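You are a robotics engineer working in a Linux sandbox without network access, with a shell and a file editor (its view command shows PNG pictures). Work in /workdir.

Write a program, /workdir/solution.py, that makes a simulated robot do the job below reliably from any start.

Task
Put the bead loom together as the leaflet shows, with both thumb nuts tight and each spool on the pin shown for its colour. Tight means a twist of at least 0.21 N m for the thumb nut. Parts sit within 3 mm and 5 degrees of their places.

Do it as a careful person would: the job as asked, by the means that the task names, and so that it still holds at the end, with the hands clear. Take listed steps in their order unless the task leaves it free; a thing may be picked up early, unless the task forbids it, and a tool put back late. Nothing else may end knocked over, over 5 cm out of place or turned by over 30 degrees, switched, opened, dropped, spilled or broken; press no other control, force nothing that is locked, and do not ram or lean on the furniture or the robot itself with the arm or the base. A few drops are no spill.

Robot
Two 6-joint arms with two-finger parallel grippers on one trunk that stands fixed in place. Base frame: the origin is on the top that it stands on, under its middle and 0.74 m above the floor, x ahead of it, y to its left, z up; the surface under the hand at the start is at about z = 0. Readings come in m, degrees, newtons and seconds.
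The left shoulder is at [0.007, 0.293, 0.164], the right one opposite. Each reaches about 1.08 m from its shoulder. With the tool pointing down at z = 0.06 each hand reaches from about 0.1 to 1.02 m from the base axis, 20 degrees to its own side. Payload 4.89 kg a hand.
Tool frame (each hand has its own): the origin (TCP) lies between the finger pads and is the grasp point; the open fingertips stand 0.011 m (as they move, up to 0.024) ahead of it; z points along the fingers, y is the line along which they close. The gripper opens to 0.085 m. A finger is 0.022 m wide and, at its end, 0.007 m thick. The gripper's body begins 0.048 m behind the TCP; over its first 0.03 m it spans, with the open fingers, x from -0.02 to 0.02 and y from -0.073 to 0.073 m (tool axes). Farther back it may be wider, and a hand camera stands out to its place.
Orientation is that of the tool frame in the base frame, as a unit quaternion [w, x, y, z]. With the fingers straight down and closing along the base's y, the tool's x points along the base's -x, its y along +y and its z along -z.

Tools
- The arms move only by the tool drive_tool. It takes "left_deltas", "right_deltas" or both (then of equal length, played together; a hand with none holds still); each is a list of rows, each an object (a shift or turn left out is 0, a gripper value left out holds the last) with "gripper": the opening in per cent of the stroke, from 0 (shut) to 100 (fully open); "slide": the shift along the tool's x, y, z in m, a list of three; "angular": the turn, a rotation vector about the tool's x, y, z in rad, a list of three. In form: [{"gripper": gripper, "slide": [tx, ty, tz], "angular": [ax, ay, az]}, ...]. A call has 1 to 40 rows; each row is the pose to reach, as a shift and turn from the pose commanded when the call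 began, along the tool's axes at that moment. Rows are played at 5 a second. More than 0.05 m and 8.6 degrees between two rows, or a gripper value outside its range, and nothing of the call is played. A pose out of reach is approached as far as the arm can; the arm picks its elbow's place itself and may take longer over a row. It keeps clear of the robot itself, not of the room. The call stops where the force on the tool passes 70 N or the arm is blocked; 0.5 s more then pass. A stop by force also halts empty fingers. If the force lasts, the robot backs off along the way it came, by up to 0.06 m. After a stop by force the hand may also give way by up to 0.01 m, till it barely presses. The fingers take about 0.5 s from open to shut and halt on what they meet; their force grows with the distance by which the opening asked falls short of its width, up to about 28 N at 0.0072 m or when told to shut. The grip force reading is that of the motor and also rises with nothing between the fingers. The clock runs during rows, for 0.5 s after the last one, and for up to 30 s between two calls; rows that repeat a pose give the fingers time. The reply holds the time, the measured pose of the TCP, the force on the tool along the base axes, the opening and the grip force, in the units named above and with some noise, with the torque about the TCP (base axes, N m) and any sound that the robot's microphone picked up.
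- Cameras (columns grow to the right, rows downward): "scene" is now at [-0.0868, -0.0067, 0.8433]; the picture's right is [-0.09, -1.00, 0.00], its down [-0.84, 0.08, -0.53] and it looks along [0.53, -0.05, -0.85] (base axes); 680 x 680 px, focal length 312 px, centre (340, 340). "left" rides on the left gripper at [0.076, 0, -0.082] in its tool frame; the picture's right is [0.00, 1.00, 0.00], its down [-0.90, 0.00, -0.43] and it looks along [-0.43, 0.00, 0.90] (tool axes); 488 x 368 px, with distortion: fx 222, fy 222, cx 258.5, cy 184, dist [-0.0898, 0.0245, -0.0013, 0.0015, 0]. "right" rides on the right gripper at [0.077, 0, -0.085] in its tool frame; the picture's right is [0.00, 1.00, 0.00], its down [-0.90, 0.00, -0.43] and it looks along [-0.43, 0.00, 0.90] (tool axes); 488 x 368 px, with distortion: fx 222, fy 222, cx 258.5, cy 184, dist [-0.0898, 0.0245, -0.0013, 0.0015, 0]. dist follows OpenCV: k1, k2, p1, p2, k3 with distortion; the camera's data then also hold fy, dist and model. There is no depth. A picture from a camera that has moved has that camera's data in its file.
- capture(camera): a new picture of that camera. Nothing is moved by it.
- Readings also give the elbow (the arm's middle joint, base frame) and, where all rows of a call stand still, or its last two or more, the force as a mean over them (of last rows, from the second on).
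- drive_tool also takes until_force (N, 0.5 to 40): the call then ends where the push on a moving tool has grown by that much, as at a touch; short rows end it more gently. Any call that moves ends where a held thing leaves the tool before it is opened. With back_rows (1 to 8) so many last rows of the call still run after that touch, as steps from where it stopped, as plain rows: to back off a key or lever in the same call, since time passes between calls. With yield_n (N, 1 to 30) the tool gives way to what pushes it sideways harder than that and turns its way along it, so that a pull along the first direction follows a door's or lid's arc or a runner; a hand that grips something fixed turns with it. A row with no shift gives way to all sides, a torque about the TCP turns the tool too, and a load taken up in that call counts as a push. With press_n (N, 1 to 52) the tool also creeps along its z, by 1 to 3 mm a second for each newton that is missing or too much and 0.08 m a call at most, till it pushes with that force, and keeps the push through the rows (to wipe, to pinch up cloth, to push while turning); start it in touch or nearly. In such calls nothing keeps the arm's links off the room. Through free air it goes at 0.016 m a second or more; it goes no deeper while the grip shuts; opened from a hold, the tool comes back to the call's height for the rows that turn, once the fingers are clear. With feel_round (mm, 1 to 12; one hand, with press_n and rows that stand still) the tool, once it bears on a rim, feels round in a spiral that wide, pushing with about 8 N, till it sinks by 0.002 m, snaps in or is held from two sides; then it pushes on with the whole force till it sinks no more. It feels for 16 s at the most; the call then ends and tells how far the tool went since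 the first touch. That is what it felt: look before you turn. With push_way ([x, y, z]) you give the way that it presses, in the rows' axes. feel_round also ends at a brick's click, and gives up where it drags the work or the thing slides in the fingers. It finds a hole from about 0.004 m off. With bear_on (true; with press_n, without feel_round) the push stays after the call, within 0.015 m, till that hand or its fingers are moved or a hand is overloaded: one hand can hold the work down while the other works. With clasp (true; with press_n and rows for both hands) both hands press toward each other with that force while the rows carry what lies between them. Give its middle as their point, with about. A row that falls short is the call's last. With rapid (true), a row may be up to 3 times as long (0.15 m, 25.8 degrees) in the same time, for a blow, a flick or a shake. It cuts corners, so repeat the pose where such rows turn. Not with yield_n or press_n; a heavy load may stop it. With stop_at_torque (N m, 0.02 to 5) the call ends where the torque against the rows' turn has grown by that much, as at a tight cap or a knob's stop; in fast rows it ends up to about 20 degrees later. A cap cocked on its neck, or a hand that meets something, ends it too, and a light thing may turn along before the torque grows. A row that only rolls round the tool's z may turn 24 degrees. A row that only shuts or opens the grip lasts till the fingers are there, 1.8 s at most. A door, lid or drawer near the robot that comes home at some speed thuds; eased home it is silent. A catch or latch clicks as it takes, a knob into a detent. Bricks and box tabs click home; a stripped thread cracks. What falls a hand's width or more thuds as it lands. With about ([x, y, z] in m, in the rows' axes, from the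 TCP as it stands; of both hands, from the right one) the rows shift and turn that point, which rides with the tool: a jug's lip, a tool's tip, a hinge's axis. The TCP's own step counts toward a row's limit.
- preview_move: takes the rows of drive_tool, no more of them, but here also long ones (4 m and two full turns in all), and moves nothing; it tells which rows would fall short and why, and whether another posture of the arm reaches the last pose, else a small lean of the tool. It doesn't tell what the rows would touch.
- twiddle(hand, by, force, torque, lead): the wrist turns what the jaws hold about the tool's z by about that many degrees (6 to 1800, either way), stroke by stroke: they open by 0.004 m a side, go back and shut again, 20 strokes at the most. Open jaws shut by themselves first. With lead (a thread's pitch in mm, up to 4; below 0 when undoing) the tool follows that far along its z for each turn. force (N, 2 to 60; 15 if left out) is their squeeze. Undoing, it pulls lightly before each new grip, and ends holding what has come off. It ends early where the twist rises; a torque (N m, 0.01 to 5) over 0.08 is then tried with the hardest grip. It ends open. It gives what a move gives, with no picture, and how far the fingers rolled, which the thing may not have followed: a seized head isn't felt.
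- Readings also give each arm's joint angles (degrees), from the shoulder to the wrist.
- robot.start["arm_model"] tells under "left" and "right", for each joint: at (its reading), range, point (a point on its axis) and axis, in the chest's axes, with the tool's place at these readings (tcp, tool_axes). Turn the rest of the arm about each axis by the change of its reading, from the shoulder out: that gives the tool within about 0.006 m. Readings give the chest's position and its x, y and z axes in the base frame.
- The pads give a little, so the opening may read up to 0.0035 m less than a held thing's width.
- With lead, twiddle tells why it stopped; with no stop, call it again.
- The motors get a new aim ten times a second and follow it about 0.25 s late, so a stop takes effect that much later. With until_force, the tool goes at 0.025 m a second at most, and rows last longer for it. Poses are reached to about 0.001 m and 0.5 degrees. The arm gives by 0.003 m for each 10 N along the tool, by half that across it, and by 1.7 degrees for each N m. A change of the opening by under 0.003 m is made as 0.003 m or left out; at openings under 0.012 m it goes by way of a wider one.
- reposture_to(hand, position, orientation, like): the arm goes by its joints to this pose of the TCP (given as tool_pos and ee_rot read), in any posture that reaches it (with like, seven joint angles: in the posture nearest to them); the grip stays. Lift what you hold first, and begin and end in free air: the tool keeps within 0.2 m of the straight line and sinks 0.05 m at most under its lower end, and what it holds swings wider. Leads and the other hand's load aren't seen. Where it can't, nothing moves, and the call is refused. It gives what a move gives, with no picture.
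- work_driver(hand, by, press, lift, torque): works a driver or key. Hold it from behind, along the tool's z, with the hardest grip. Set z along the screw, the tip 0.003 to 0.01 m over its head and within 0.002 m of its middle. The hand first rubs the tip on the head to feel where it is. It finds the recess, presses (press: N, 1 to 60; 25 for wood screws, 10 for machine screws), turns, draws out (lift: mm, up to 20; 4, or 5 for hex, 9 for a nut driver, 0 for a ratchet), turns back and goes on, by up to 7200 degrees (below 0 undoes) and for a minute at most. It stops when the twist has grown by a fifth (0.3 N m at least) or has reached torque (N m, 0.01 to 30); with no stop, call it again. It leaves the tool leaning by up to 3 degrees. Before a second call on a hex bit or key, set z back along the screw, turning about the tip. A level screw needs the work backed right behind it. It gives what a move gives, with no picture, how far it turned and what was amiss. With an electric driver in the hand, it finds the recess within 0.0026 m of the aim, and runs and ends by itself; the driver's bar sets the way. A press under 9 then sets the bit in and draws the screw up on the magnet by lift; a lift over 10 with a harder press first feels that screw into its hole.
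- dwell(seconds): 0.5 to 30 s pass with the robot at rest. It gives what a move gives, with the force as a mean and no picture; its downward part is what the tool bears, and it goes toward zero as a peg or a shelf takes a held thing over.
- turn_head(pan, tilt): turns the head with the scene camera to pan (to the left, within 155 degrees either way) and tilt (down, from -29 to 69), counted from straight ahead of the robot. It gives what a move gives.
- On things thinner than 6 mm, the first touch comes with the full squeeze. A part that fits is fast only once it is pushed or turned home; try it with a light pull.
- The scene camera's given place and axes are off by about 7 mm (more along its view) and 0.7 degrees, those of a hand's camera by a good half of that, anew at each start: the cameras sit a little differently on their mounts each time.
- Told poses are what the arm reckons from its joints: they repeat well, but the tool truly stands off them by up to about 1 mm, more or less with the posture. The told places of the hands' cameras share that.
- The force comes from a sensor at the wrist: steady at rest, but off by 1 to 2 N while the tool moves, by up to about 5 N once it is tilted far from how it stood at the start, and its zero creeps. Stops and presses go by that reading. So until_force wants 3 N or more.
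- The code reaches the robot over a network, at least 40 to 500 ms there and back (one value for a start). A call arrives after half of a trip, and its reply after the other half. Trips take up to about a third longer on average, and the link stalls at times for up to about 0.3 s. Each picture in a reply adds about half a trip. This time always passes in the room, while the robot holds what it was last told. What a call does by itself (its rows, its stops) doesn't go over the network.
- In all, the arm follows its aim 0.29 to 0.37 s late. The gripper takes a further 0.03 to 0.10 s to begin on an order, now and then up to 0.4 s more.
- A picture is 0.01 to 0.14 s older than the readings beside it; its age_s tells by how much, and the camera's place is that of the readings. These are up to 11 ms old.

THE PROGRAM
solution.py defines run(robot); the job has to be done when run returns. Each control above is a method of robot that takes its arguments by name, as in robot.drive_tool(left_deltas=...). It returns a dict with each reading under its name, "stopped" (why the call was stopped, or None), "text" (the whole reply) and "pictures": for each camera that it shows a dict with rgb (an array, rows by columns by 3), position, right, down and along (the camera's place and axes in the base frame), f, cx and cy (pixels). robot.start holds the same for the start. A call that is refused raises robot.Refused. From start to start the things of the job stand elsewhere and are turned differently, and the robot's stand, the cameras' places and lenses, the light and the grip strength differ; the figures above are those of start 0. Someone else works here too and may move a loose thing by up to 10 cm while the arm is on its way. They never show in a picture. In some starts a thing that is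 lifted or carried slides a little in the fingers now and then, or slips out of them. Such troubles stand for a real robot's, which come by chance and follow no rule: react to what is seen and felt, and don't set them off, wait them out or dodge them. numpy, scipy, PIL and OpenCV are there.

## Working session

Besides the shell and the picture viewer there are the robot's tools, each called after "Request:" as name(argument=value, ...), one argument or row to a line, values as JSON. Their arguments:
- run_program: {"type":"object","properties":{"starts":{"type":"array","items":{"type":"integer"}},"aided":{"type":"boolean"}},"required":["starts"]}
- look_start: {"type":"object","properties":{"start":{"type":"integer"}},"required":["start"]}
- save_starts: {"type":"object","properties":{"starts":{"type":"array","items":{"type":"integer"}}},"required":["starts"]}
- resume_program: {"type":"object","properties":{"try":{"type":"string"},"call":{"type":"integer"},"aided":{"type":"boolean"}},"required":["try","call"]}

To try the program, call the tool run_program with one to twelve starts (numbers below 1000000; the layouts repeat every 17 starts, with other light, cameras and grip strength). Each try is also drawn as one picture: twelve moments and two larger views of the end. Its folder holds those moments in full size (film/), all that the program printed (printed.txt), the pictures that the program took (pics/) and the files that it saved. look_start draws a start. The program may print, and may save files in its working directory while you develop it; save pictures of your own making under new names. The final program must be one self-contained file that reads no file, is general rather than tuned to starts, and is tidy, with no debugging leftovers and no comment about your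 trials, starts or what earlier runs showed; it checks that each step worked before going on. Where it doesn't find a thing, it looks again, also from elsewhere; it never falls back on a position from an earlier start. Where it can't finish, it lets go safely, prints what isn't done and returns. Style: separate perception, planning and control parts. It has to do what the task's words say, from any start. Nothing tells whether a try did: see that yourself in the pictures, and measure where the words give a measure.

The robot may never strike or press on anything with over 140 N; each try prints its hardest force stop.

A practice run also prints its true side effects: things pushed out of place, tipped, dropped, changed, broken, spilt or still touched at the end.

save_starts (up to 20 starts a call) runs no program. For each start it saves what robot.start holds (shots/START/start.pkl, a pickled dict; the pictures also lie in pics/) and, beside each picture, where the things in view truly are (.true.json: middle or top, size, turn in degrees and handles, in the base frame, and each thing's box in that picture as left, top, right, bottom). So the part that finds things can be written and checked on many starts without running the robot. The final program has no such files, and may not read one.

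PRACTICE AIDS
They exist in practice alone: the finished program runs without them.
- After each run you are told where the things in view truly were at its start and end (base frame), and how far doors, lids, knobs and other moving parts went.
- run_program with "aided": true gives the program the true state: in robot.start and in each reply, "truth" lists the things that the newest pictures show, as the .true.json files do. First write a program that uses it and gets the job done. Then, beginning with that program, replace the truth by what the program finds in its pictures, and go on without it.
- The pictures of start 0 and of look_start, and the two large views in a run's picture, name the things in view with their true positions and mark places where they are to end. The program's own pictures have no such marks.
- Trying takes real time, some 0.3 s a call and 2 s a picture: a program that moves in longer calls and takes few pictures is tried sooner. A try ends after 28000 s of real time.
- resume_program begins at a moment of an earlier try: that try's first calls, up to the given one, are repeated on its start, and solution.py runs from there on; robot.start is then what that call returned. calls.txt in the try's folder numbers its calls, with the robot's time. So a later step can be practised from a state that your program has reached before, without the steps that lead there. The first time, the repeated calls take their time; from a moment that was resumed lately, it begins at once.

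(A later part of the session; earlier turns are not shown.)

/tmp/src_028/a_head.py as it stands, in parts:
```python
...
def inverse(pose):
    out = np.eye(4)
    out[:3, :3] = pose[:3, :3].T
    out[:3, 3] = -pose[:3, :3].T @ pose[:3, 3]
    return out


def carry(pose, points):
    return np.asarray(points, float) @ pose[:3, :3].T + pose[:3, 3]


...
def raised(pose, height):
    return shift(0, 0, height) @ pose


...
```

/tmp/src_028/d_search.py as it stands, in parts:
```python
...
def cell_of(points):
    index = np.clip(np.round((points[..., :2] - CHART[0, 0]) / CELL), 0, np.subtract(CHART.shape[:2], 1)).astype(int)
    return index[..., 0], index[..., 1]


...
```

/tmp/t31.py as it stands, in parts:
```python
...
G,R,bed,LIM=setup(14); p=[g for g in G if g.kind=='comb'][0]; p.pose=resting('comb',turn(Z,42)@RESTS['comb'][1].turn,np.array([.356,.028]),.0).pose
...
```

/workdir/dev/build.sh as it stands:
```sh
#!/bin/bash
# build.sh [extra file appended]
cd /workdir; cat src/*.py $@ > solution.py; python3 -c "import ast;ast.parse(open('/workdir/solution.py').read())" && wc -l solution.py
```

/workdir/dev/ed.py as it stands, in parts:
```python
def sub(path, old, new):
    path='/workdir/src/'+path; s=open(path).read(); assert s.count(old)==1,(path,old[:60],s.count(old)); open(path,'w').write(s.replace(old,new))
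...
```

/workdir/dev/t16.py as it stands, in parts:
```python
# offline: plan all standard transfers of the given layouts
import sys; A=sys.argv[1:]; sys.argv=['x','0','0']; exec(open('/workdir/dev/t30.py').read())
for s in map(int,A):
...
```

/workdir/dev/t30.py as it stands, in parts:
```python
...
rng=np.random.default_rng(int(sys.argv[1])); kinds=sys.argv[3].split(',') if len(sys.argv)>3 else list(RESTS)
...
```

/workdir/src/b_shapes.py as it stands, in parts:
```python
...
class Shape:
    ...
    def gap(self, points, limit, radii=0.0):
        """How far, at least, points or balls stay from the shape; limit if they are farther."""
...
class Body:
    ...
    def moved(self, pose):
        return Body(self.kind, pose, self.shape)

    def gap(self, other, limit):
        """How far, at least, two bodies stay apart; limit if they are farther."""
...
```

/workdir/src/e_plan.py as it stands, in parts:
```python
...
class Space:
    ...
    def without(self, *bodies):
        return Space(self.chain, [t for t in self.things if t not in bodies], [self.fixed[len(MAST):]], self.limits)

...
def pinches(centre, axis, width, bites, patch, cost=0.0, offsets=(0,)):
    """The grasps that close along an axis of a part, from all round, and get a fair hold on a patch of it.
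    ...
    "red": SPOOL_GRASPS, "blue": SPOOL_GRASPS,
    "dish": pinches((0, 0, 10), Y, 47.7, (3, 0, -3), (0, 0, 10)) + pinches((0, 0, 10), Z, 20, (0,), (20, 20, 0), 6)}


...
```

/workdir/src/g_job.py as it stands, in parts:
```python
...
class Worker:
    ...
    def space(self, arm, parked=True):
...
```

View /tmp/a.png

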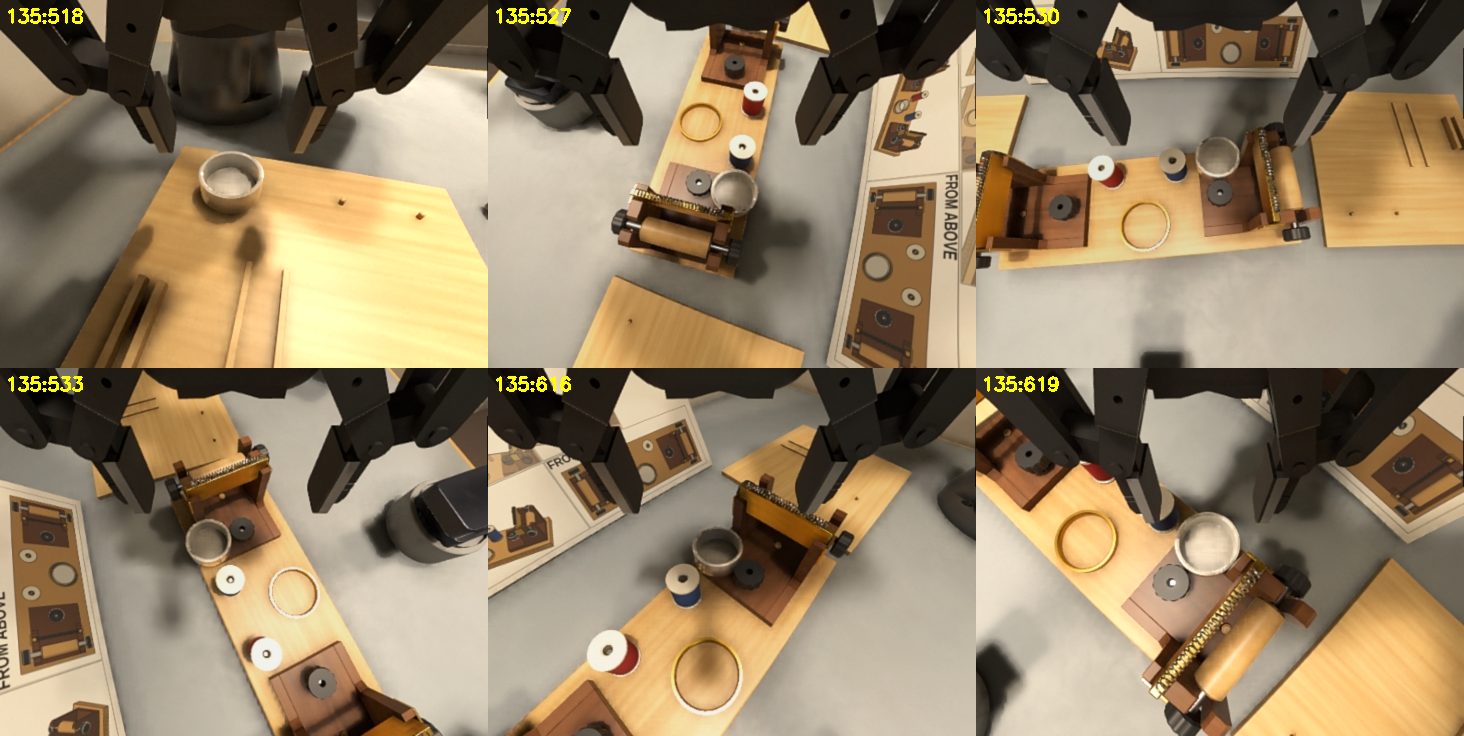

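```bash
cd /workdir; sed -n 175,190p src/b_shapes.py; sed -n 285,301p src/b_shapes.py; sed -n 300,460p src/e_plan.py; sed -n 476,500p runs/028_start135/calls.txt | tr '\n' ';'; cat dev/t30.py | head -50
```

```text
def spool_shape(colour):
    """The bore runs along z through the origin."""
    shape = Shape(2).cylinder((0, 0), 12.9, -16, 16, colour)
    for end in (-1, 1):
        shape.cylinder((0, 0), 13.8, *sorted((16 * end, 18 * end)), "cream")
        shape.cylinder((0, 0), 3.8, *sorted((18 * end, 18.05 * end)), "bore")
    return shape


def dish_shape():
    shape = Shape().tube((0, 0), 21.2, 23.9, 19.6, 20, "rim").cylinder((0, 0), 23.9, 0, 0.4, "rim")
    shape.tube((0, 0), 21.3, 22.5, 0.4, 19.6, "china", edges=False).tube((0, 0), 22.5, 23.8, 0.4, 19.6, "glaze", edges=False)
    return shape.cylinder((0, 0), 21.5, 0.4, 3, "china", edges=False)


def leaflet_shape():
def spins(axis, step):
    return [turn(axis, angle) for angle in range(0, 360, step)]


def rest(up, yaw_span, doubt):
    """A way to lie: the turn that brings a direction of the part upward, the yaws that differ, and how unusual it is."""
    return Rest(turn(unit(np.cross(up, Z) + 1e-9 * X), angle_between(np.array(up, float), Z)), yaw_span, doubt)


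Rest = namedtuple("Rest", "turn yaw_span doubt")
SPOOL_RESTS = [rest(Z, 0, 0), rest(X, 180, 0.05)]
RESTS = {"frame": [rest(Z, 360, 0)] + [rest(up, 360, 0.1) for up in (-X, Y, -Y, -Z, (1, 0, -0.8))],
         "nut": [rest(Z, 0, 0), rest(-Z, 0, 0.05)] + [rest((1, 0, up), 360, 0.1) for up in (1.5, 0.63, 0, -0.5)],
         "roller": [rest(Z, 360, 0)] + [rest((0, slope, 1), 360, 0.1) for slope in (0.35, 0.8, 1.5)],
         "comb": [rest(Z, 180, 0), rest(X, 360, 0.1)],
         "red": SPOOL_RESTS, "blue": SPOOL_RESTS, "dish": [rest(Z, 0, 0), rest(-Z, 0, 0.1), rest(X, 360, 0.1)]}
SPOOL_SYMMETRIES = [spin @ flip for spin in spins(Z, 15) for flip in spins(X, 180)]
        take = fits_hand(part.kind, number) and space.best_hold(part, grasp, LIFT, budget - grasp.cost - least[number][1], shunned)
        for rank, seat in enumerate(seats if take else ()):
            spent = grasp.cost + take.cost + 0.15 * rank
            put = space.best_hold(part.moved(seat.pose), grasp, seat.depth + HOVER, budget - spent)
            if put:
                budget = spent + put.cost
                best = Transfer(budget, grasp, take, put, seat)
    return best


def leaning_order(body):
    """The numbers of the grasps that suit a body as it lies, the most promising first."""
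    symmetries, grasps = np.array(SYMMETRIES[body.kind]), GRASPS[body.kind]
    costs = np.array([lean_cost(body.pose @ symmetries @ grasp.tool).min() + grasp.cost for grasp in grasps])
    return (number for number in np.argsort(costs)[:np.isfinite(costs).sum()] if fits_hand(body.kind, number))


def hands_apart(first, second):
    """Whether two hands can hold a part at once, and can each open and draw back while the other holds it."""
    return all(hand_at(still.tool, still.width).gap(hand_at(withdrawn(moving.tool, back), min(moving.width + 0.012, STROKE)), AMPLE) > 0.0025
               for still, moving in ((first, second), (second, first)) for back in (0, 0.025))


def meeting(spaces, part, grasps):
    """A pose of the part in mid air at which two arms hold it, each coming from its own side; None if there is none."""
    first, second = (grasp.tool[:3, 2] for grasp in grasps)
    across = unit(second - first) * -spaces[0].chain.inward
    ahead = unit(np.cross(first + second + 0.01 * grasps[0].tool[:3, 0], across))
    level = np.eye(4)
    level[:3, :3] = ahead, across, np.cross(ahead, across)
    for tilt, roll, yaw in itertools.product((0, 25, -25), (0, -30, 30, -60, 60), (0, 25, -25)):
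        pose = shift(*MEETING_POINT) @ turn(Z, yaw) @ turn(X, tilt) @ turn(Y, roll) @ level @ shift(*-part.shape.bounds.mean(0))
        ways = [(pose @ grasp.tool, withdrawn(pose @ grasp.tool, PARTING)) for grasp in grasps]
        if all(np.all(np.abs(space.chain.posture(stops[0])[3:5] - (13, 0)) < (48, 60)) and space.chain.passes(stops)
               and all(space.roomy(stop, 0.025) for stop in stops) for space, stops in zip(spaces, ways)):
            return pose
    return None


def plan_handover(spaces, part, seats, shunned):
    """Two transfers that turn a part over: one arm takes it, and the other takes it from that one and sets it down."""
    spaces, grasps = [space.without(part) for space in spaces], GRASPS[part.kind]
    takes = ((grasps[n], spaces[0].best_hold(part, grasps[n], LIFT, 20, shunned)) for n in leaning_order(part))
    takes = sorted(itertools.islice((entry for entry in takes if entry[1]), 24), key=lambda entry: entry[0].cost + entry[1].cost)
    onward = [grasps[n] for n in itertools.islice(leaning_order(part.moved(seats[0].pose)), 40)]
    symmetries = SYMMETRIES[part.kind][::3 if len(SYMMETRIES[part.kind]) > 2 else 1]
    seats = sorted(seats, key=lambda seat: spaces[1].chain.inward * seat.pose[1, 3] > 0)
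    for (first, take), plain, symmetry in itertools.product(takes, onward, symmetries):
        second = plain._replace(tool=symmetry @ plain.tool)
        if angle_between(first.tool[:3, 2], second.tool[:3, 2]) < 70 or not hands_apart(first, second):
            continue
        pose = meeting(spaces, part, (first, second))
        for seat in seats if pose is not None else ():
            put = spaces[1].best_hold(part.moved(seat.pose), second, HOVER, 8)
            if put and spaces[1].route(pose @ second.tool, raised(put.tool, HOVER), (second.width,) * 2, part.moved(inverse(second.tool))):
                given, taken = (Hold(0, part.moved(pose), pose @ g.tool, min(g.width + 0.012, STROKE)) for g in (first, second))
                return Transfer(take.cost, first, take, given, None), Transfer(put.cost, second, taken, put, seat)
    return None


def open_ground(things):
    """For each cell of the chart, its height, and how far the bare table or a bare board reaches all round it."""
    heights = relief(things)
    taken = (heights > (BOARD_TOP + 1) * MM) | (cv2.dilate(heights, np.ones((3, 3))) > heights + MM) | ~in_work_area(CHART)
    taken |= CHART[..., 0] > min(thing.pose[0, 3] for thing in things if thing.kind == "leaflet") - 0.015
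    return heights, CELL * cv2.distanceTransform((~taken).astype(np.uint8), cv2.DIST_L2, 5)


def free_spots(things, near):
    """Roomy places that the arms reach with ease, the best first."""
    heights, room = open_ground(things)
    from_robot = np.minimum(np.linalg.norm(CHART, axis=2), from_shoulders(CHART) - 0.03)
    merit = np.minimum(room, 0.06) - 2 * heights - 0.04 * np.linalg.norm(CHART - near[:2], axis=2) - 0.6 * np.maximum(0.23 - from_robot, 0)
    merit = np.where((room > 0.028) & (np.abs(CHART[..., 1]) < 0.42), merit, -np.inf)
    spots = []
    while len(spots) < 5 and np.isfinite(merit.max()):
        index = np.unravel_index(np.argmax(merit), merit.shape)
        spots.append(np.r_[CHART[index], heights[index]])
        merit[np.linalg.norm(CHART - CHART[index], axis=2) < 0.1] = -np.inf
    return spots


def stopovers(body, things):
    """Seats in which to lay a part so as to take it afresh, grouped by its way up: the most upright first.

    Where it is not upright, it may be let go from just above the ground, which leaves more room for the fingers.
    """
    things = [thing for thing in things if thing is not body]

    def free(option):
        option = option.moved(raised(option.pose, 0.003))
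        return all(option.gap(thing, 0.012) >= (0.002 if thing.kind == "board" else 0.012) for thing in things)

    ways = [way for way in RESTS[body.kind] if np.abs(way.turn[2]).max() > 0.99 and way.turn[2, 2] > body.pose[2, 2] - 0.5]
    spots, groups = free_spots(things + [body], body.middle), []
    for way in sorted(ways, key=lambda way: -round(way.turn[2, 2])):
        laid = [resting(body.kind, turn(Z, yaw) @ way.turn, spot, spot[2] + 0.0035 * (way.turn[2, 2] < 0.5))
                for spot in spots for yaw in range(0, way.yaw_span or 1, 45)]
        groups.append([Seat(body.name, body.kind, None, option.pose) for option in laid if free(option)])
    return [group for group in groups if group]


def plan_drag(space, part):
    """A pose in which the shut fingertips bear on a part, and shifts that lead it more into the open; None if there are none.

    The way may first run along the part's length, out of a gap. On a board, which has small pegs, it stays short.
    """
    space, skin = space.without(part), carry(part.pose, part.shape.skin)
    room = np.minimum(open_ground([thing for thing in space.things if thing.kind != "hand"])[1], 0.035)

    def merit(way):
        rooms = room[cell_of(skin + way[-1])]
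        return np.mean(rooms) + np.min(rooms) - 0.06 * np.sum(np.linalg.norm(np.diff(way, axis=0), axis=1))

    def fingers_on(point, yaw, pitch):
        hand = hand_at(hand_pose((0, 0, 0), yaw, pitch), 0)
        tips = carry(hand.pose, hand.shape.skin)
        return shift(*(point - tips[tips[:, 2] < hand.bottom + MM].mean(0))) @ hand.pose

    def free(pose):
        hand = hand_at(pose, 0)
        return space.room(hand, TIGHT) >= TIGHT and space.elbow_room(pose, [hand], SELF_GAP) >= SELF_GAP

    tops = skin[skin[:, 2] > skin[:, 2].max() - 1.2 * MM]
    point = np.r_[part.middle[:2] if part.kind == "comb" else tops[:, :2].mean(0), tops[:, 2].max()]
    tools = [tool for pitch, yaw in itertools.product((0, 20, -20, 40, -40), range(0, 360, 30))
             for tool in [fingers_on(point, yaw, pitch)] if free(tool) and free(withdrawn(tool, STANDOFF))]
    along, on_board = turn(Z, heading(part.pose[:3, 1])), bool(abs(part.bottom - BOARD_TOP * MM) < 0.003)
    starts = [np.zeros((1, 3))]
    for run in () if on_board else (-0.04, 0.04, -0.07, 0.07):
        runs = (np.linspace(0 * Z, run * (along @ turn(Z, angle))[:3, 0], 5) for angle in (0, 4, -4, 8, -8))
        starts += itertools.islice((start for start in runs if space.lets_pass([part], start, 0.003)), 1)
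    ways = [np.r_[start[:-1], start[-1] + np.linspace(0 * Z, size * (along @ spin)[:3, 0], 7)]
            for start in starts for size in (0.012, 0.025, 0.045, 0.07)[:4 - on_board] for spin in spins(Z, 15)]
    for way in sorted((way for way in ways if merit(way) > merit(starts[0]) + 0.004), key=merit, reverse=True):
        for tool in tools if space.lets_pass([part], way, 0.003) else ():
            if all(free(shift(*step) @ tool) for step in way) and free(withdrawn(shift(*way[-1]) @ tool, STANDOFF)):
                return tool, way
    return None
476 977.1 s drive_tool;477 977.5 s capture;478 978.0 s preview_move;479 981.5 s drive_tool;480 981.9 s capture;481 982.4 s preview_move;482 986.2 s drive_tool;483 986.5 s capture;484 1017.1 s preview_move;485 1022.5 s drive_tool;486 1023.8 s drive_tool;487 1028.2 s drive_tool;488 1030.2 s drive_tool;489 1030.6 s preview_move;490 1032.1 s drive_tool;491 1034.5 s drive_tool;492 1034.8 s capture;493 1035.3 s preview_move;494 1038.9 s drive_tool;495 1039.2 s capture;496 1039.7 s preview_move;497 1043.5 s drive_tool;498 1043.8 s capture;499 1074.2 s preview_move;500 1079.4 s drive_tool;# offline: plan recovery from random dropped poses.  t30.py seed n [kinds]
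exec(open('/workdir/dev/lib.py').read()); exec(open('/workdir/dev/data.py').read())
ch={1:Chain(np.array([.06,.42,.164])),-1:Chain(np.array([.06,-.42,.164]))}
rng=np.random.default_rng(int(sys.argv[1])); kinds=sys.argv[3].split(',') if len(sys.argv)>3 else list(RESTS)
WAYS={'frame':[0,0,1,2,3,4],'nut':[int(c) for c in os.environ.get('NW','0134')],'roller':[0],'comb':[1],'red':[0,1],'blue':[0,1],'dish':[0,1]}
def setup(s):
    V,M,G=load_gt(s); bed=[g for g in G if g.kind=='bed'][0]
    for g in G:
        if g.kind in('bed','board','leaflet'): g.pose=flat_pose(*g.pose[:2,3],0,heading(g.pose[:3,0]))
        elif g.kind=='dish': g.pose=flat_pose(*g.pose[:2,3],.009)
    R=[Body('collar',shift(.06,y,0)) for y in (-.42,.42)]
    bs=sorted([g.pose[1,3] for g in G if g.kind=='board']); LIM=np.array([(-.15,min(bs[0]-.3,-.58),-1),(.58,max(bs[1]+.28,.58),.66)])
    return G,R,bed,LIM
def space(sg,G,LIM):
    park=hand_pose((.36,-.38*sg,.28)); return Space(ch[sg],G+[hand_at(park,.085)],ch[-sg].links(park),LIM)
def why(sp,start,goal,op,load=None):
    def gaps(pose):
        bs=[hand_at(pose,op)]+([load.moved(pose@load.pose)] if load else [])
        who=min(sp.things,key=lambda t:min(b.gap(t,.05) for b in bs)).kind
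        return '%.0f%s/%.0f'%(1000*min(sp.room(b,.05) for b in bs),who[:2],1000*sp.elbow_room(pose,bs,.05))
    a,b=sp.chain.posture(start),sp.chain.posture(goal); print('  post',a.round(2),b.round(2))
    for fl in (0,.14,.2,.28):
        ps=[sp.chain.pose(a+s*(b-a)) for s in np.linspace(0,1,7)]
        for p,s in zip(ps,np.linspace(0,1,7)): p[2,3]=max(fl,start[2,3]+s*(goal[2,3]-start[2,3]))
        print('  ',fl,[gaps(p) for p in ps])
def fetch(p,seat,G,R,LIM):
    log=[]
    for n in range(6):
        sg=1 if p.middle[1]>0 else -1
        so=stopovers(p,G); tr=h=None
        for goals in [[seat]]+so:
            opts=[]
            for a in (sg,-sg):
                if not opts or opts[0][0]>3:
                    sp=space(a,G+R,LIM); tr=plan_transfer(sp,p,goals,[])
                    if tr: opts.append((tr.cost+2*len(opts),a,sp,tr))
            if opts:
                _,a,sp,tr=min(opts,key=lambda o:o[0]); break
            if goals[0] is seat: continue
            for a in (sg,-sg):
                t=time.time(); sps=[space(a,G+R,LIM),space(-a,G+R,LIM)]; h=plan_handover(sps,p,goals,[])
                if h: break
            if h: break
        if not tr:
            if not h:
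                dr=next((x for x in (plan_drag(space(a,G+R,LIM),p) for a in (sg,-sg)) if x),None)
                if dr:
                    log.append('DRAG %s lean %.0f'%((dr[1][-1][:2]*1000).round(),angle_between(dr[0][:3,2],-Z))); p.pose=shift(*dr[1][-1])@p.pose
                    p.pose=raised(p.pose,min(0,float(relief([g for g in G if g is not p])[cell_of(p.middle)])-p.bottom)); continue
                sp=space(sg,G+R,LIM).without(p); bl=[k.kind for k in sp.things if k.kind not in('hand','leaflet') and p.gap(k,.06)<.06 and any(sp.without(k).best_hold(p,GRASPS[p.kind][n],LIFT,20) for n in itertools.islice(leaning_order(p),30))]
```

```bash
cd /workdir; tail -n +51 dev/t30.py; grep -n "def holding" -A14 src/f_control.py; grep -n "def grip" -A14 src/f_control.py; grep -n "    def hold" -A48 src/e_plan.py; grep -n "def perches" -A32 src/d_search.py; nproc
```

```text
                return False,log+['NONE unless '+','.join(bl)]
            f,g=h; ld=[Body(p.kind,inverse(x.grasp.tool)) for x in h]; O=[x for x in G+R if x is not p]
            def sp2(a,T): return Space(ch[a],O+[hand_at(T,.085)],ch[-a].links(T),LIM)
            rs=[sps[0].without(p).route(raised(f.take.tool,LIFT),f.put.tool,(f.grasp.width,)*2,ld[0]),
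                sp2(-a,f.put.tool).route(hand_pose((.36,-.38*a,.28)),withdrawn(g.take.tool,PARTING),(.085,g.take.opening)),
                sp2(a,g.take.tool).route(withdrawn(f.put.tool,PARTING),hand_pose((.36,.38*a,.28)),(f.put.opening,)*2),
                sps[1].without(p).route(g.take.tool,raised(g.put.tool,HOVER),(g.grasp.width,)*2,ld[1])]
            if rs[3] is None and os.environ.get('WHY'): print('put at',(g.put.tool[:3,3]*1000).round()); why(sps[1].without(p),g.take.tool,raised(g.put.tool,HOVER),g.grasp.width,ld[1])
            log.append('HAND%s c%.0f w%.0f/%.0f %.0f/%.0f air %s %s %s %.0fs'%('L' if a>0 else 'R',f.cost,f.grasp.width*1000,g.grasp.width*1000,angle_between(f.take.tool[:3,2],-Z),angle_between(g.put.tool[:3,2],-Z),ch[a].posture(f.put.tool)[3:].round(),ch[-a].posture(g.take.tool)[3:].round(),''.join('x' if r is None else '.' for r in rs),time.time()-t))
            p.pose=g.seat.pose; continue
        r=sp.without(p).route(raised(tr.take.tool,LIFT),raised(tr.put.tool,tr.seat.depth+HOVER),(tr.grasp.width,)*2,Body(p.kind,inverse(tr.grasp.tool)))
        r2=sp.route(hand_pose((.36,.38*a,.28)),withdrawn(tr.take.tool,STANDOFF),(.085,tr.take.opening))
        if r is None and os.environ.get('WHY'): why(sp.without(p),raised(tr.take.tool,LIFT),raised(tr.put.tool,tr.seat.depth+HOVER),tr.grasp.width,Body(p.kind,inverse(tr.grasp.tool)))
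        if r2 is None and os.environ.get('WHY'): why(sp,hand_pose((.36,.38*a,.28)),withdrawn(tr.take.tool,STANDOFF),.085)
        log.append('%s c%.0f w%.0f %.0f/%.0f%s%s%s'%('L' if a>0 else 'R',tr.cost,tr.grasp.width*1000,angle_between(tr.take.tool[:3,2],-Z),angle_between(tr.put.tool[:3,2],-Z),'' if tr.seat is seat else '>(%.0f,%.0f)t%.0f'%(*tr.seat.pose[:2,3]*1000,angle_between(tr.seat.pose[:3,2],Z)),' NOROUTE' if r is None else '',' NOAPPROACH' if r2 is None else ''))
        p.pose=tr.seat.pose if tr.seat is seat or tr.seat.pose[2,2]>.5 else raised(tr.seat.pose,-.0035)
        if tr.seat is seat: return True,log
    return False,log
if __name__=='__main__':
  for it in range(int(sys.argv[2])):
    s=rng.choice([k for k in SURVEYS]); G,R,bed,LIM=setup(s); kind=rng.choice(kinds); steps=leaflet_steps(bed,('red','blue')); done=False
    order=[x for st in steps for x in (st if rng.random()<.5 else st[::-1])]; skip=rng.integers(2) if KIT.count(kind)==2 else 0; used=[]
    for seat in order:
        side=np.sign(seat.pose[1,3]-bed.pose[1,3]); p=max([g for g in G if g.kind==seat.kind and g not in used],key=lambda g:side*g.middle[1]); used.append(p)
        if seat.kind==kind:
            if not skip: break
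            skip-=1
        seat.part=p; seat.tight=True; p.pose=seat.pose
    others=[g for g in G if g is not p]; ground=relief(others); w=rng.choice(WAYS[kind]); a,b=p.middle,seat.pose[:3,3]
    for _ in range(300):
        place=a+(b-a)*rng.uniform(0,1)+rng.normal(0,.025,3); q=resting(kind,turn(Z,rng.uniform(0,360))@RESTS[kind][w].turn,place,float(ground[cell_of(place)]))
        sk=carry(q.pose,q.shape.skin); low=sk[sk[:,2]<q.bottom+.001]
        if q.bottom<.029 and np.mean(np.abs(ground[cell_of(low)]-q.bottom)<.001)>.7 and min(q.moved(raised(q.pose,.001)).gap(o,.01) for o in others+R)>0: break
    else: continue
    p.pose=q.pose; t=time.time(); ok,log=fetch(p,seat,G,R,LIM)
    print('ok  ' if ok else 'FAIL',s,kind,'w%d'%w,np.round(q.middle*1000).astype(int),'y%.0f'%heading(q.pose[:3,1]),' | '.join(log),'%.0fs'%(time.time()-t),flush=True)
86:    def holding(self):
87-        return self.load is not None and abs(self.opening - self.grip_width) < min(0.005, 0.7 * self.grip_width)
88-
89-    @property
90-    def downward(self):
91-        """Straight down, in the axes of the commanded pose."""
92-        return (-self.aim[2, :3]).tolist()
93-
94-    def rows(self, poses, opening=None):
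95-        gripper = {} if opening is None else {"gripper": float(np.clip(100 * opening / STROKE, 0, 100))}
96-        steps = [np.zeros(6)]
97-        for pose in poses:
98-            step = difference(self.aim, pose)
99-            if np.linalg.norm(step[3:] - steps[-1][3:]) > np.pi:
100-                step[3:] -= 2 * np.pi * unit(step[3:])
156:    def grip(self, opening):
157-        self.link.call("drive_tool", **{f"{self.side}_deltas": [{"gripper": float(np.clip(100 * opening / STROKE, 0, 100))}]})
158-
159-    def reaches(self, poses):
160-        """Whether the robot itself finds the way through the poses open."""
161-        reply = self.link.call("preview_move", **self.rows(thinned(self.aim, poses, 0.08, 30)[:40]))
162-        return not any("fall short" in key for key in reply)
163-
164-    def look(self, blockers):
165-        picture = self.link.call("capture", camera=self.side)["pictures"][self.side]
166-        return View(picture, self.mount, [self.hand, *blockers])
191:    def hold(self, body, grasp, rise):
192-        """The hand at a grasp of the body, with room to come, to go, and to rise with it; None if it has no such room."""
193-        tool = body.pose @ grasp.tool
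194-        stops = tool, withdrawn(tool, STANDOFF), raised(tool, rise)
195-        if not self.chain.passes(stops):
196-            return None
197-        shut = min(self.room(hand_at(pose, grasp.width), AMPLE) for pose in (tool, raised(tool, rise / 2)))
198-        if shut < TIGHT:
199-            return None
200-        options = []
201-        for margin in (0.008, 0.005, 0.003):
202-            opening = min(grasp.width + 2 * margin, STROKE)
203-            gap = min(self.room(hand_at(withdrawn(tool, back), opening), shut) for back in (0, 0.02, STANDOFF))
204-            options.append((min(gap, 0.7 * margin), gap, opening))
205-            if gap >= shut:
206-                break
207-        _, gap, opening = max(options)
208-        if gap < TIGHT:
209-            return None
210-        bend_room = min(self.elbow_room(pose, [hand_at(pose, opening)], 0.034) for pose in stops)
211-        if bend_room < SELF_GAP or self.elbow_room(raised(tool, CRUISING), [], SELF_GAP) < LEAST_SELF_GAP:
212-            return None
213-        cost = 5 * (1 - gap / AMPLE) ** 2 + 12 * (1 - bend_room / 0.034) ** 2 + 0.4 * (self.chain.posture(tool)[5] / SPIN_LIMIT) ** 2
214-        return Hold(cost + lean_cost(tool), body, tool, opening)
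215-
216-    def best_hold(self, body, grasp, rise, budget, shunned=()):
217-        """The cheapest hold, if one is within the budget, among the turns under which the body looks the same."""
218-        poses = body.pose @ np.array(SYMMETRIES[body.kind])
219-        costs, best = lean_cost(poses @ grasp.tool), None
220-        for index in np.argsort(costs):
221-            if costs[index] + 0.3 > budget:
222-                break
223-            hold = self.hold(body.moved(poses[index]), grasp, rise)
224-            if hold:
225-                cost = hold.cost + sum(3 if np.linalg.norm(difference(pose, hold.tool) / spread(12, 25)) < 1 else 1
226-                                       for pose in shunned if distance(pose, hold.tool) < 0.03)
227-                if cost < budget:
228-                    budget, best = cost, hold._replace(cost=cost)
229-        return best
230-
231-
232-def looking_at(target, span, yaw, pitch):
233-    pose = hand_pose((0, 0, 0), yaw, pitch)
234-    return shift(*(target - carry(pose @ CAMERA_IN_TOOL, span * Z))) @ pose
235-
236-
237-def lean_cost(tools):
238-    lean = np.degrees(np.arccos(np.clip(-tools[..., 2, 2], -1, 1)))
239-    return np.where(lean < 62, (lean / 25) ** 2, np.inf)
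40:def perches(bodies):
41-    """For each cell of the chart, the height at which a part would lie across the cheeks of a frame; zero away from them."""
42-    heights = np.zeros(CHART.shape[:2])
43-    for frame in (body for body in bodies if body.kind == "frame" and body.pose[2, 2] > 0.99):
44-        x, y, _ = np.moveaxis(carry(inverse(frame.pose), np.dstack([CHART, heights])), -1, 0)
45-        heights[(np.abs(x - 0.024) < 0.05) & (np.abs(y) < 0.085)] = frame.pose[2, 3] + CHEEK_TOP * MM
46-    return heights
47-
48-
49-def cell_of(points):
50-    index = np.clip(np.round((points[..., :2] - CHART[0, 0]) / CELL), 0, np.subtract(CHART.shape[:2], 1)).astype(int)
51-    return index[..., 0], index[..., 1]
52-
53-
54-class Survey:
55-    """A view at half size, beside what it should show if only the known bodies were there."""
56-
57-    def __init__(self, view, known):
58-        height, width = view.image.shape[:2]
59-        self.view, self.size = view, (height // 2, width // 2)
60-        self.rays = view.rays(np.stack(np.meshgrid(np.arange(0.5, width, 2), np.arange(0.5, height, 2)), -1))
61-        self.tints = tint(cv2.resize(view.image, self.size[::-1], interpolation=cv2.INTER_AREA))
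62-        self.range, self.material = np.full(self.size, 99.0, np.float32), np.zeros(self.size, np.uint8)
63-        self.add(list(known) + view.blockers)
64-        self.inside = in_work_area(view.pose[:3, 3] + self.range[..., None] * self.rays.reshape(*self.size, 3))
65-
66-    def add(self, bodies):
67-        reach, material, _ = (a.reshape(self.size) for a in cast(self.view.pose[:3, 3], self.rays, bodies))
68-        self.material, self.range = np.where(reach < self.range, material, self.material), np.minimum(reach, self.range)
69-
70-    def shows(self, *names):
71-        """Where one of these materials is expected, give or take a pixel."""
72-        return cv2.dilate(np.isin(self.material, [MATERIALS.index(n) for n in names]).astype(np.uint8), np.ones((3, 3))) > 0
2
```

```bash
cd /workdir; python3 - <<'E'
s=open('/workdir/dev/t30.py').read()
s=s.replace("""place=a+(b-a)*rng.uniform(0,1)+rng.normal(0,.025,3);""","""place=carry(bed.pose,np.array([np.sign(carry(inverse(bed.pose),a)[0])*rng.uniform(-.02,.17),rng.uniform(-.07,.07),0]));""")
s=s.replace("np.mean(np.abs(ground[cell_of(low)]-q.bottom)<.001)>.7","np.mean(np.abs(ground[cell_of(low)]-q.bottom)<.001)>.5")
open('/workdir/dev/t31.py','w').write(s)
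exec(open('/workdir/dev/ed.py').read())
sub('e_plan.py','''    "dish": pinches((0, 0, 10), Y, 47.7, (3, 0, -3), (0, 0, 10)) + pinches((0, 0, 10), Z, 20, (0,), (20, 20, 0), 6)}''',
'''    "dish": pinches((0, 0, 10), Y, 47.7, (3, 0, -3), (0, 0, 10)) + pinches((0, 0, 10), Z, 20, (0,), (20, 20, 0), 6)
    + pinches((0, 21, 15), Y, 5.6, (5, 2.5), (3, 0, 5), 4)}''')
E
cat dev/lib.py | head; (timeout 560 python3 dev/t31.py 1 30 dish > /tmp/d1.txt 2>&1 &) ; timeout 560 python3 dev/t31.py 2 40 red,blue > /tmp/d2.txt 2>&1; sleep 5; cut -c1-150 /tmp/d1.txt; grep -c ^ok /tmp/d2.txt; grep -v ^ok /tmp/d2.txt | cut -c1-150
```

```text
import sys,glob,pickle,json,time,os
sys.path.insert(0,'/workdir/dev')
from mos import mos
for f in sorted(glob.glob(os.environ.get('SRC','/workdir/src')+'/*.py')): exec(compile(open(f).read(),f,'exec'))
np.set_printoptions(precision=4,suppress=True,linewidth=200)
def qpose(p,q):
    T=shift(*p); T[:3,:3]=Rotation.from_quat([q[1],q[2],q[3],q[0]]).as_matrix(); return T
def overlay(view,outlines,S=3,crop=None,flip=True,gain=1.0):
    im=cv2.resize(np.clip(view.image*gain,0,255).astype(np.uint8),None,fx=S,fy=S,interpolation=cv2.INTER_CUBIC)
    allp=[]
Traceback (most recent call last):
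  File "/workdir/dev/t31.py", line 2, in <module>
    exec(open('/workdir/dev/lib.py').read()); exec(open('/workdir/dev/data.py').read())
    ~~~~^^^^^^^^^^^^^^^^^^^^^^^^^^^^^^^^^^^^
  File "<string>", line 3, in <module>
  File "/workdir/dev/mos.py", line 6, in <module>
    f=glob.glob(f'/workdir/runs/{dd}/pics/{int(n):03d}_*.png')[0]
      ~~~~~~~~~~~~~~~~~~~~~~~~~~~~~~~~~~~~~~~~~~~~~~~~~~~~~~~~^^^
IndexError: list index out of range
0
Traceback (most recent call last):
  File "/workdir/dev/t31.py", line 2, in <module>
    exec(open('/workdir/dev/lib.py').read()); exec(open('/workdir/dev/data.py').read())
    ~~~~^^^^^^^^^^^^^^^^^^^^^^^^^^^^^^^^^^^^
  File "<string>", line 3, in <module>
  File "/workdir/dev/mos.py", line 6, in <module>
    f=glob.glob(f'/workdir/runs/{dd}/pics/{int(n):03d}_*.png')[0]
      ~~~~~~~~~~~~~~~~~~~~~~~~~~~~~~~~~~~~~~~~~~~~~~~~~~~~~~~~^^^
IndexError: list index out of range
```

```bash
cd /workdir; mv dev/mos.py dev/pics.py; grep -n "mos(" dev/*.py | head -4 | cut -c1-160; cat > dev/mos.py <<'E'
import numpy as np
def mos(ims,cols=3,*a,**k):
    h=max(i.shape[0] for i in ims); w=max(i.shape[1] for i in ims)
    out=np.zeros((h*-(-len(ims)//cols),w*cols,3),np.uint8)
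    for n,i in enumerate(ims): out[n//cols*h:n//cols*h+i.shape[0],n%cols*w:n%cols*w+i.shape[1]]=i
    return out
E
grep -n "def save" -A4 dev/lib.py dev/looks.py
(timeout 540 python3 dev/t31.py 1 30 dish > /tmp/d1.txt 2>&1 &) ; timeout 540 python3 dev/t31.py 2 40 red,blue > /tmp/d2.txt 2>&1; sleep 5; cut -c1-150 /tmp/d1.txt; grep -c ^ok /tmp/d2.txt; grep -v ^ok /tmp/d2.txt | cut -c1-150
```

```text
dev/cal1.py:13:mos([overlay(V[k],o,2) for k in (1,4,6,12)],2,'pics/a.png')
dev/meas1.py:9:mos(ims,2,'pics/a.png')
dev/meas1.py:15:mos(ims,2,'pics/b.png')
dev/meas2.py:17:mos(ims,2,'pics/a.png')
dev/looks.py:20:def save(ims,cols=2,name='/tmp/a.png'):
dev/looks.py-21-    while len(ims)%cols: ims.append(0*ims[0])
dev/looks.py-22-    cv2.imwrite(name,np.vstack([np.hstack(ims[i:i+cols]) for i in range(0,len(ims),cols)])[...,::-1])
FAIL 12 dish w1 [ 277 -146   38] y29 NONE unless  194s
FAIL 12 dish w1 [ 285 -161   38] y94 NONE unless comb 220s
0
FAIL 6 red w1 [ 252 -139   42] y53 NONE unless  378s
```

```bash
cd /workdir; python3 - <<'E'
s=open('/workdir/dev/t31.py').read()
a=s.index("                sp=space(sg,G+R,LIM).without(p); bl="); b=s.index("\n",a)
s=s[:a]+"                bl=[]"+s[b:]
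s=s.replace("min(q.moved(raised(q.pose,.001)).gap(o,.01) for o in others+R)>0","min(q.moved(raised(q.pose,h)).gap(o,.01) for o in others+R for h in (.001,.02,.04,.06))>0")
s=s.replace("np.round(q.middle*1000).astype(int),","np.round(carry(inverse(bed.pose),q.middle)*1000).astype(int),")
s=s.replace("'dish':[0,1]","'dish':[0,0,1]")
open('/workdir/dev/t31.py','w').write(s)
E
export OMP_NUM_THREADS=1 OPENBLAS_NUM_THREADS=1
(timeout 570 python3 dev/t31.py 3 40 dish > /tmp/d1.txt 2>&1 &) ; timeout 570 python3 dev/t31.py 4 60 red,blue > /tmp/d2.txt 2>&1; sleep 3; cut -c1-150 /tmp/d1.txt; cut -c1-150 /tmp/d2.txt; uptime
```

```text
ok   10 dish w0 [-91  -4  38] y8 R c2 w48 15/15 4s
ok   12 dish w0 [ 1 49 28] y-128 R c1 w48 0/0 1s
ok   9 dish w0 [-2 47 28] y162 L c1 w48 0/0 1s
ok   14 dish w1 [ 1 55 28] y142 HANDR c0 w48/48 15/45 air [-20.  60. 104.] [-21. -60. 127.] .... 72s | L c1 w48 0/0 72s
ok   10 dish w0 [ 3 51 28] y117 R c1 w48 0/0 1s
ok   9 dish w0 [ 0 36 28] y67 L c1 w48 0/0 1s
ok   9 dish w1 [ 0 29 28] y48 HANDL c0 w48/48 15/45 air [ -20.  -60. -104.] [ -21.   60. -127.] .... 50s | R c4 w48 30/30>(140,176)t0 | L c1 w48 0/0 8
ok   10 dish w0 [-1 45 28] y-106 R c1 w48 0/0 1s
ok   14 dish w0 [-4 55 28] y36 R c1 w48 0/0 1s
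ok   11 dish w0 [ 0 54 28] y95 R c1 w48 0/0 1s
ok   3 dish w1 [ 4 51 28] y-105 HANDL c0 w48/48 15/45 air [-21. -60.  76.] [ -21.   59. -127.] .... 71s | R c1 w48 0/0 72s
ok   1 dish w0 [-3 51 28] y26 R c1 w48 0/0 1s
ok   9 dish w0 [-1 51 28] y143 L c1 w48 0/0 1s
ok   0 dish w0 [  0 -25  28] y-137 R c1 w48 0/0 1s
ok   14 dish w0 [ 2 53 28] y31 R c1 w48 0/0 1s
ok   12 dish w0 [ 1 45 28] y109 R c1 w48 0/0 1s
ok   4 dish w0 [ 0 31 28] y119 L c1 w48 0/0 1s
ok   0 dish w0 [ 1 53 28] y177 R c1 w48 0/0 1s
ok   15 dish w0 [79  1 38] y-0 R c1 w48 0/0 1s
ok   4 dish w0 [-1 46 28] y17 L c3 w48 15/15 13s
ok   9 dish w0 [ 44 -53  28] y-41 L c1 w48 0/0 1s
ok   1 dish w0 [ 0 29 28] y79 R c1 w48 0/0 1s
ok   10 dish w0 [ 1 46 28] y-83 R c1 w48 0/0 1s
ok   2 dish w0 [-1 42 28] y40 R c1 w48 0/0 1s
ok   9 dish w1 [ 0 27 28] y-124 HANDL c0 w48/48 15/45 air [-21. -60. -30.] [ -21.   59. -101.] .... 34s | R c4 w48 30/30>(140,176)t0 | L c1 w48 0/0 75
ok   9 dish w0 [-3 51 28] y154 L c1 w48 0/0 1s
ok   4 dish w0 [ 0 43 28] y172 L c2 w48 0/0 6s
ok   16 dish w1 [ 0 52 28] y-103 HANDL c0 w48/48 15/45 air [-21. -60. -30.] [ -21.   59. -101.] .... 71s | R c1 w48 0/0 71s
ok   15 blue w1 [ 5 40 32] y-46 R c9 w27 33/60 9s
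ok   9 red w0 [ -6 -16  36] y-97 L c1 w27 0/0 1s
ok   9 red w1 [-16  25  32] y89 L c11 w27 47/45 12s
ok   3 red w0 [ 55 -51  36] y103 R c0 w27 0/0 0s
ok   3 blue w0 [-51  54  36] y-86 L c1 w27 0/0 2s
ok   2 blue w1 [-28  18  32] y160 HANDL c2 w27/27 15/0 air [-18. -42. 116.] [ -19.   42. -117.] .... 11s | R c0 w27 0/0 37s
ok   5 blue w0 [-42 -43  36] y56 R c0 w27 0/0 1s
ok   9 blue w1 [ 2 25 32] y60 L c10 w27 30/60 14s
ok   7 red w1 [-19  18  32] y172 R c10 w27 30/60 10s
ok   5 red w1 [-4 36 32] y62 R c11 w27 33/60 19s
ok   0 blue w1 [-5 21 32] y-0 R c9 w27 33/60 13s
ok   3 blue w1 [-36 -35  32] y150 L c9 w27 30/60 9s
ok   1 red w1 [-19  34  32] y-77 R c12 w27 30/60 12s
ok   12 blue w1 [49 12 32] y104 L c12 w27 33/60 17s
ok   12 red w0 [-37  19  36] y-23 R c1 w27 0/0 2s
ok   9 red w1 [44  0 32] y-46 DRAG [-70.   1.] lean 0 | DRAG [-54.  61.] lean 0 | L c9 w27 33/60 273s
ok   4 red w1 [-45  -6  32] y84 HANDL c2 w36/27 15/15 air [-21. -49.  26.] [ -22.   49. -118.] .... 19s | R c1 w27 0/0 49s
ok   9 red w0 [ -5 -24  36] y167 L c1 w27 0/0 1s
ok   0 blue w0 [-8 54 36] y77 R c0 w27 0/0 0s
ok   2 red w1 [ 1 15 32] y-26 L c10 w27 30/60 8s
ok   9 blue w1 [ -2 -22  32] y95 L c9 w27 30/60>(364,176)t0 | L c0 w27 0/0 32s
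ok   7 red w0 [ 50 -13  36] y-44 R c1 w27 0/0 3s
ok   14 blue w0 [-5 21 36] y130 R c0 w27 0/0 0s
ok   12 blue w1 [-9 34 32] y-106 R c12 w27 30/60 16s
ok   16 red w1 [18 12 32] y170 L c11 w27 33/60 14s
 06:53:37 up 15:46,  0 users,  load average: 1.06, 1.82, 1.87
```

```bash
cd /workdir; dev/build.sh dev/trace.py; cat dev/tr.sh; cat dev/opt.py
```

```text
2425 solution.py
#!/bin/bash
# tr.sh run_start [from call] [to call] : condensed trace
awk -v a=${2:-0} -v b=${3:-99999} '($1+0>=a && $1+0<=b) || $1 !~ /^[0-9]+$/' /workdir/runs/$1/trace.txt | grep -v -e "  play " -e " find " -e "  grip " | sed -e 's/TRUE-est/T/; s/  */ /g' | cut -c1-${W:-190}
_MODES = [(('frame', 'nut'), [])]
```

Request:
resume_program(
  try="028_start135",
  call=483,
  aided=true,
)

```text
start 135: the program ran to its end; ended at 2199 s after 511 calls; force stops 0; side effects: none; picture: runs/029_start135/film.png
truly, at the start (base frame, m): loom bed middle [0.235, 0.021, 0.024], turned -84.0 degrees; end frame middle [0.335, 0.272, 0.044], turned 0.0 degrees; warp roller middle [0.335, 0.364, 0.021], turned -90.0 degrees; spring comb middle [0.335, 0.43, 0.025], turned -90.0 degrees; thread spool middle [0.372, 0.145, 0.018], turned 57.0 degrees; end frame middle [0.335, -0.242, 0.044], turned 0.0 degrees; warp roller middle [0.335, -0.334, 0.021], turned -90.0 degrees; spring comb middle [0.335, -0.4, 0.025], turned -90.0 degrees; thread spool middle [0.24, -0.288, 0.027], turned -135.0 degrees; bead dish middle [0.229, -0.372, 0.019], turned -90.0 degrees; thumb nut middle [0.239, 0.313, 0.017], turned 1.0 degrees; thumb nut middle [0.23, -0.205, 0.017], turned -53.0 degrees; leaflet middle [0.525, 0.015, 0.133], turned -90.0 degrees; parts board middle [0.295, -0.31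, 0.009], turned -90.0 degrees
truly, at the end (base frame, m): loom bed middle [0.204, 0.1, 0.029], turned -131.0 degrees; end frame middle [0.28, 0.185, 0.061], turned 48.0 degrees; warp roller middle [0.301, 0.209, 0.076], turned -132.0 degrees; spring comb middle [0.284, 0.19, 0.096], turned -132.0 degrees; thread spool middle [0.205, 0.047, 0.039], turned -73.0 degrees; end frame middle [0.128, 0.014, 0.055], turned -131.0 degrees; warp roller middle [0.106, -0.01, 0.069], turned -132.0 degrees; spring comb middle [0.122, 0.007, 0.089], turned -131.0 degrees; thread spool middle [0.255, 0.104, 0.041], turned 90.0 degrees; bead dish middle [0.37, -0.09, 0.01], turned 114.0 degrees; thumb nut middle [0.26, 0.163, 0.043], turned -126.0 degrees; thumb nut middle [0.147, 0.036, 0.038], turned 104.0 degrees; parts board middle [0.295, -0.311, 0.009], turned -90.0 degrees; parts board middle [0.296, 0.34, 0.009], turned -90.0 degrees; leaflet middle [0.525, 0.015, 0.133], turned -90.0 degrees
Trying again: the bed is not where it was.
Trying again: the frame is not where it was.
Trying again: the fingers met something on the way to the frame.
Trying again: the right arm was stopped: stopped in row 7 (right hand): the held thing left the tool; the commanded pose is now the measured one.
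Trying again: the left arm was stopped: stopped in row 7 (left hand): the held thing left the tool; the commanded pose is now the measured one.
Trying again: the bed is not where it was.
Trying again: the fingers met something on the way to the frame.
Trying again: the frame lies oddly in the fingers.
Trying again: the left arm was stopped: fell short.
Trying again: the left arm was stopped: fell short.
Trying again: the left arm was stopped: fell short.
Trying again: the left arm was stopped: fell short.
Trying again: the left arm was stopped: fell short.
Trying again: the left arm was stopped: fell short.
Trying again: the bed is not where it was.
CRASH AttributeError("'NoneType' object has no attribute 'pose'")
```

```bash
cd /workdir; ls runs/029_start135; W=170 dev/tr.sh 029_start135 0 75 | head -60; tail -25 runs/029_start135/trace.txt | cut -c1-200
```

```text
calls.txt
film
film.png
looks.pkl
pics
printed.txt
solution.py
trace.txt
 2 990 ## survey
 39 1036 ## fill right end frame
 39 1036 plan frame (244.5,-95.8,17.4 y-84.2 t0.0) -> (244.7,-95.3,18.1 y-84.6 t0.1) cost 6.1 g5.3 w52 take (210.1,-123.4,71.2 y-174.2 t0.0) put (210.1,-122.6,72.0 y-174.
 39 1036 plan frame (244.5,-95.8,17.4 y-84.2 t0.0) -> (244.7,-95.3,18.1 y-84.6 t0.1) cost 6.2 g5.3 w52 take (210.1,-123.4,71.2 y-174.2 t0.0) put (210.1,-122.6,72.0 y-174.
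 45 1073 settle2 frame 0.75 399 [-0.26 0.53 0.00|0.0 0.0 -0.3] (245.0,-95.5,17.4 y-84.5 t0.0) T [-0. 0.5 -0. ] yaw -84.0 tilt 0
 49 1083 put right end frame lean 0 (244.7,-95.3,18.1 y-84.6 t0.1)
 52 1087 track True ['0.69/94'] bed [-0.05 4.86 0.03|0.0 0.0 1.8] seat [-0.11 8.51 0.03|0.0 0.0 1.8] T [-4.8 -4.7 14.1] yaw -84.0 tilt 5
 52 1087 sight frame 0.35/235 load [0.20 -2.20 -10.81|-1.7 -0.2 0.1] T [ 1.9 -2.2 -6.1] yaw -84.0 tilt 5
 55 1095 pressed by 0.5 F [ 0.8 1.9 -3.9] op 54.4
 55 1095 lower frame at [ 0.44 0.05 28.58]
 56 1112 FEEL ['the right tool went since the first touch: [0.0015, -0.0045, -0.0014]']
 56 1112 felt by 1.3 F [ 2.2 3.4 -2.8] op 54.0
 57 1112 track False ['0.03/82'] bed [0.00 0.00 0.00|0.0 0.0 0.0] seat [0.00 0.00 0.00|0.0 0.0 0.0] T [ 13.2 -10.7 12.1] yaw -86.0 tilt 4
 57 1112 MISHAP the bed is not where it was
 57 1112 sight frame 0.35/204 load [0.31 0.29 0.09|1.0 -0.1 -0.0] T [ 2.9 -0.9 -6.3] yaw -86.0 tilt 4
 57 1112 ## recover
 57 1112 ## lay_aside
 57 1112 MISHAP there is no place to lay the frame down
 57 1112 ## lay_aside
 57 1112 MISHAP there is no place to lay the frame down
 60 1147 ## review
 69 1159 settle3 red 0.95 285 [11.79 -2.01 12.38|3.2 -3.2 -7.2] (285.0,48.8,48.4 y-93.0 t4.6) T [-0. 0.2 -1.4] yaw 137.0 tilt 4
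 69 1159 settle3 blue 0.32 290 [7.20 -2.45 2.56|0.4 5.6 2.3] (290.0,-22.5,38.7 y-83.3 t5.5) T [-1. -4.5 13.3] yaw -30.0 tilt 4
 69 1159 glance frame 0.08 892 (223.5,132.9,18.6 y94.8 t0.5)
 69 1159 glance frame 0.50 552 (256.7,-104.2,44.8 y-87.1 t1.3)
 69 1159 glance roller 0.11 185 (247.8,-127.7,67.9 y95.4 t7.7)
 69 1159 glance comb 0.08 484 (244.9,-102.9,71.9 y95.2 t0.0)
 69 1159 glance red 0.07 293 (266.3,58.6,36.1 y0.0 t0.0)
 69 1159 glance blue 0.09 275 (273.9,-16.7,36.2 y0.1 t0.0)
 69 1159 glance dish 0.18 163 (281.2,-65.0,27.4 y0.0 t0.0)
 69 1159 settle3 frame 0.72 645 [-12.39 0.79 5.16|-1.9 3.1 -1.3] (244.6,122.3,23.1 y93.0 t3.8) T [-0.2 -0.2 -0.6] yaw 93.0 tilt 4
 69 1159 settle3 red 0.95 290 [11.67 -2.02 12.35|3.0 -2.9 -3.3] (285.0,48.9,48.4 y-89.1 t4.2) T [-0. 0.1 -1.4] yaw 137.0 tilt 4
 69 1159 ## fill right end frame
 69 1159 plan frame (272.0,-140.2,24.3 y106.8 t3.8) -> (261.9,-94.6,18.2 y-85.6 t0.1) cost 8.7 g5.3 w52 take (306.1,-104.8,78.6 y-163.2 t26.2) put (217.4,-122.0,69.5 y4.4
 69 1159 plan frame (272.0,-140.2,24.3 y106.8 t3.8) None 1.1s
 72 1195 glance frame 0.20 187 (272.0,-140.2,24.3 y106.8 t3.8)
 72 1195 MISHAP the frame is not where it was
 72 1195 ## recover
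 72 1195 ## review
 File "solution.py", line 2423, in run
 try: _run(robot)
 ~~~~^^^^^^^
 File "solution.py", line 2274, in run
 job.assemble()
 ~~~~~~~~~~~~^^
 File "solution.py", line 2393, in _a
 _as(self)
 ~~~^^^^^^
 File "solution.py", line 2256, in assemble
 self.fill(seat)
 ~~~~~~~~~^^^^^^
 File "solution.py", line 2415, in g
 _p('##', name, *[x.name for x in a if isinstance(x, Seat)]); return f(self, *a, **k)
 ~^^^^^^^^^^^^^^^
 File "solution.py", line 2208, in fill
 part = self.part_for(seat)
 File "solution.py", line 2134, in part_for
 side = np.sign(seat.pose[1, 3] - self.scene.bed.pose[1, 3])
 ^^^^^^^^^
 File "solution.py", line 431, in pose
    try: _run(robot)
         ~~~~^^^^^^^
  File "solution.py", line 2274, in run
    job.assemble()
    ~~~~~~~~~~~~^^
  File "solution.py", line 2393, in _a
    _as(self)
    ~~~^^^^^^
  File "solution.py", line 2256, in assemble
    self.fill(seat)
    ~~~~~~~~~^^^^^^
  File "solution.py", line 2415, in g
    _p('##', name, *[x.name for x in a if isinstance(x, Seat)]); return f(self, *a, **k)
                                                                        ~^^^^^^^^^^^^^^^
  File "solution.py", line 2208, in fill
    part = self.part_for(seat)
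  File "solution.py", line 2134, in part_for
    side = np.sign(seat.pose[1, 3] - self.scene.bed.pose[1, 3])
                   ^^^^^^^^^
  File "solution.py", line 431, in pose
    pose = self.host.part.pose @ self.place if self.host else self.place
           ^^^^^^^^^^^^^^^^^^^
AttributeError: 'NoneType' object has no attribute 'pose'

511  2198 END
```

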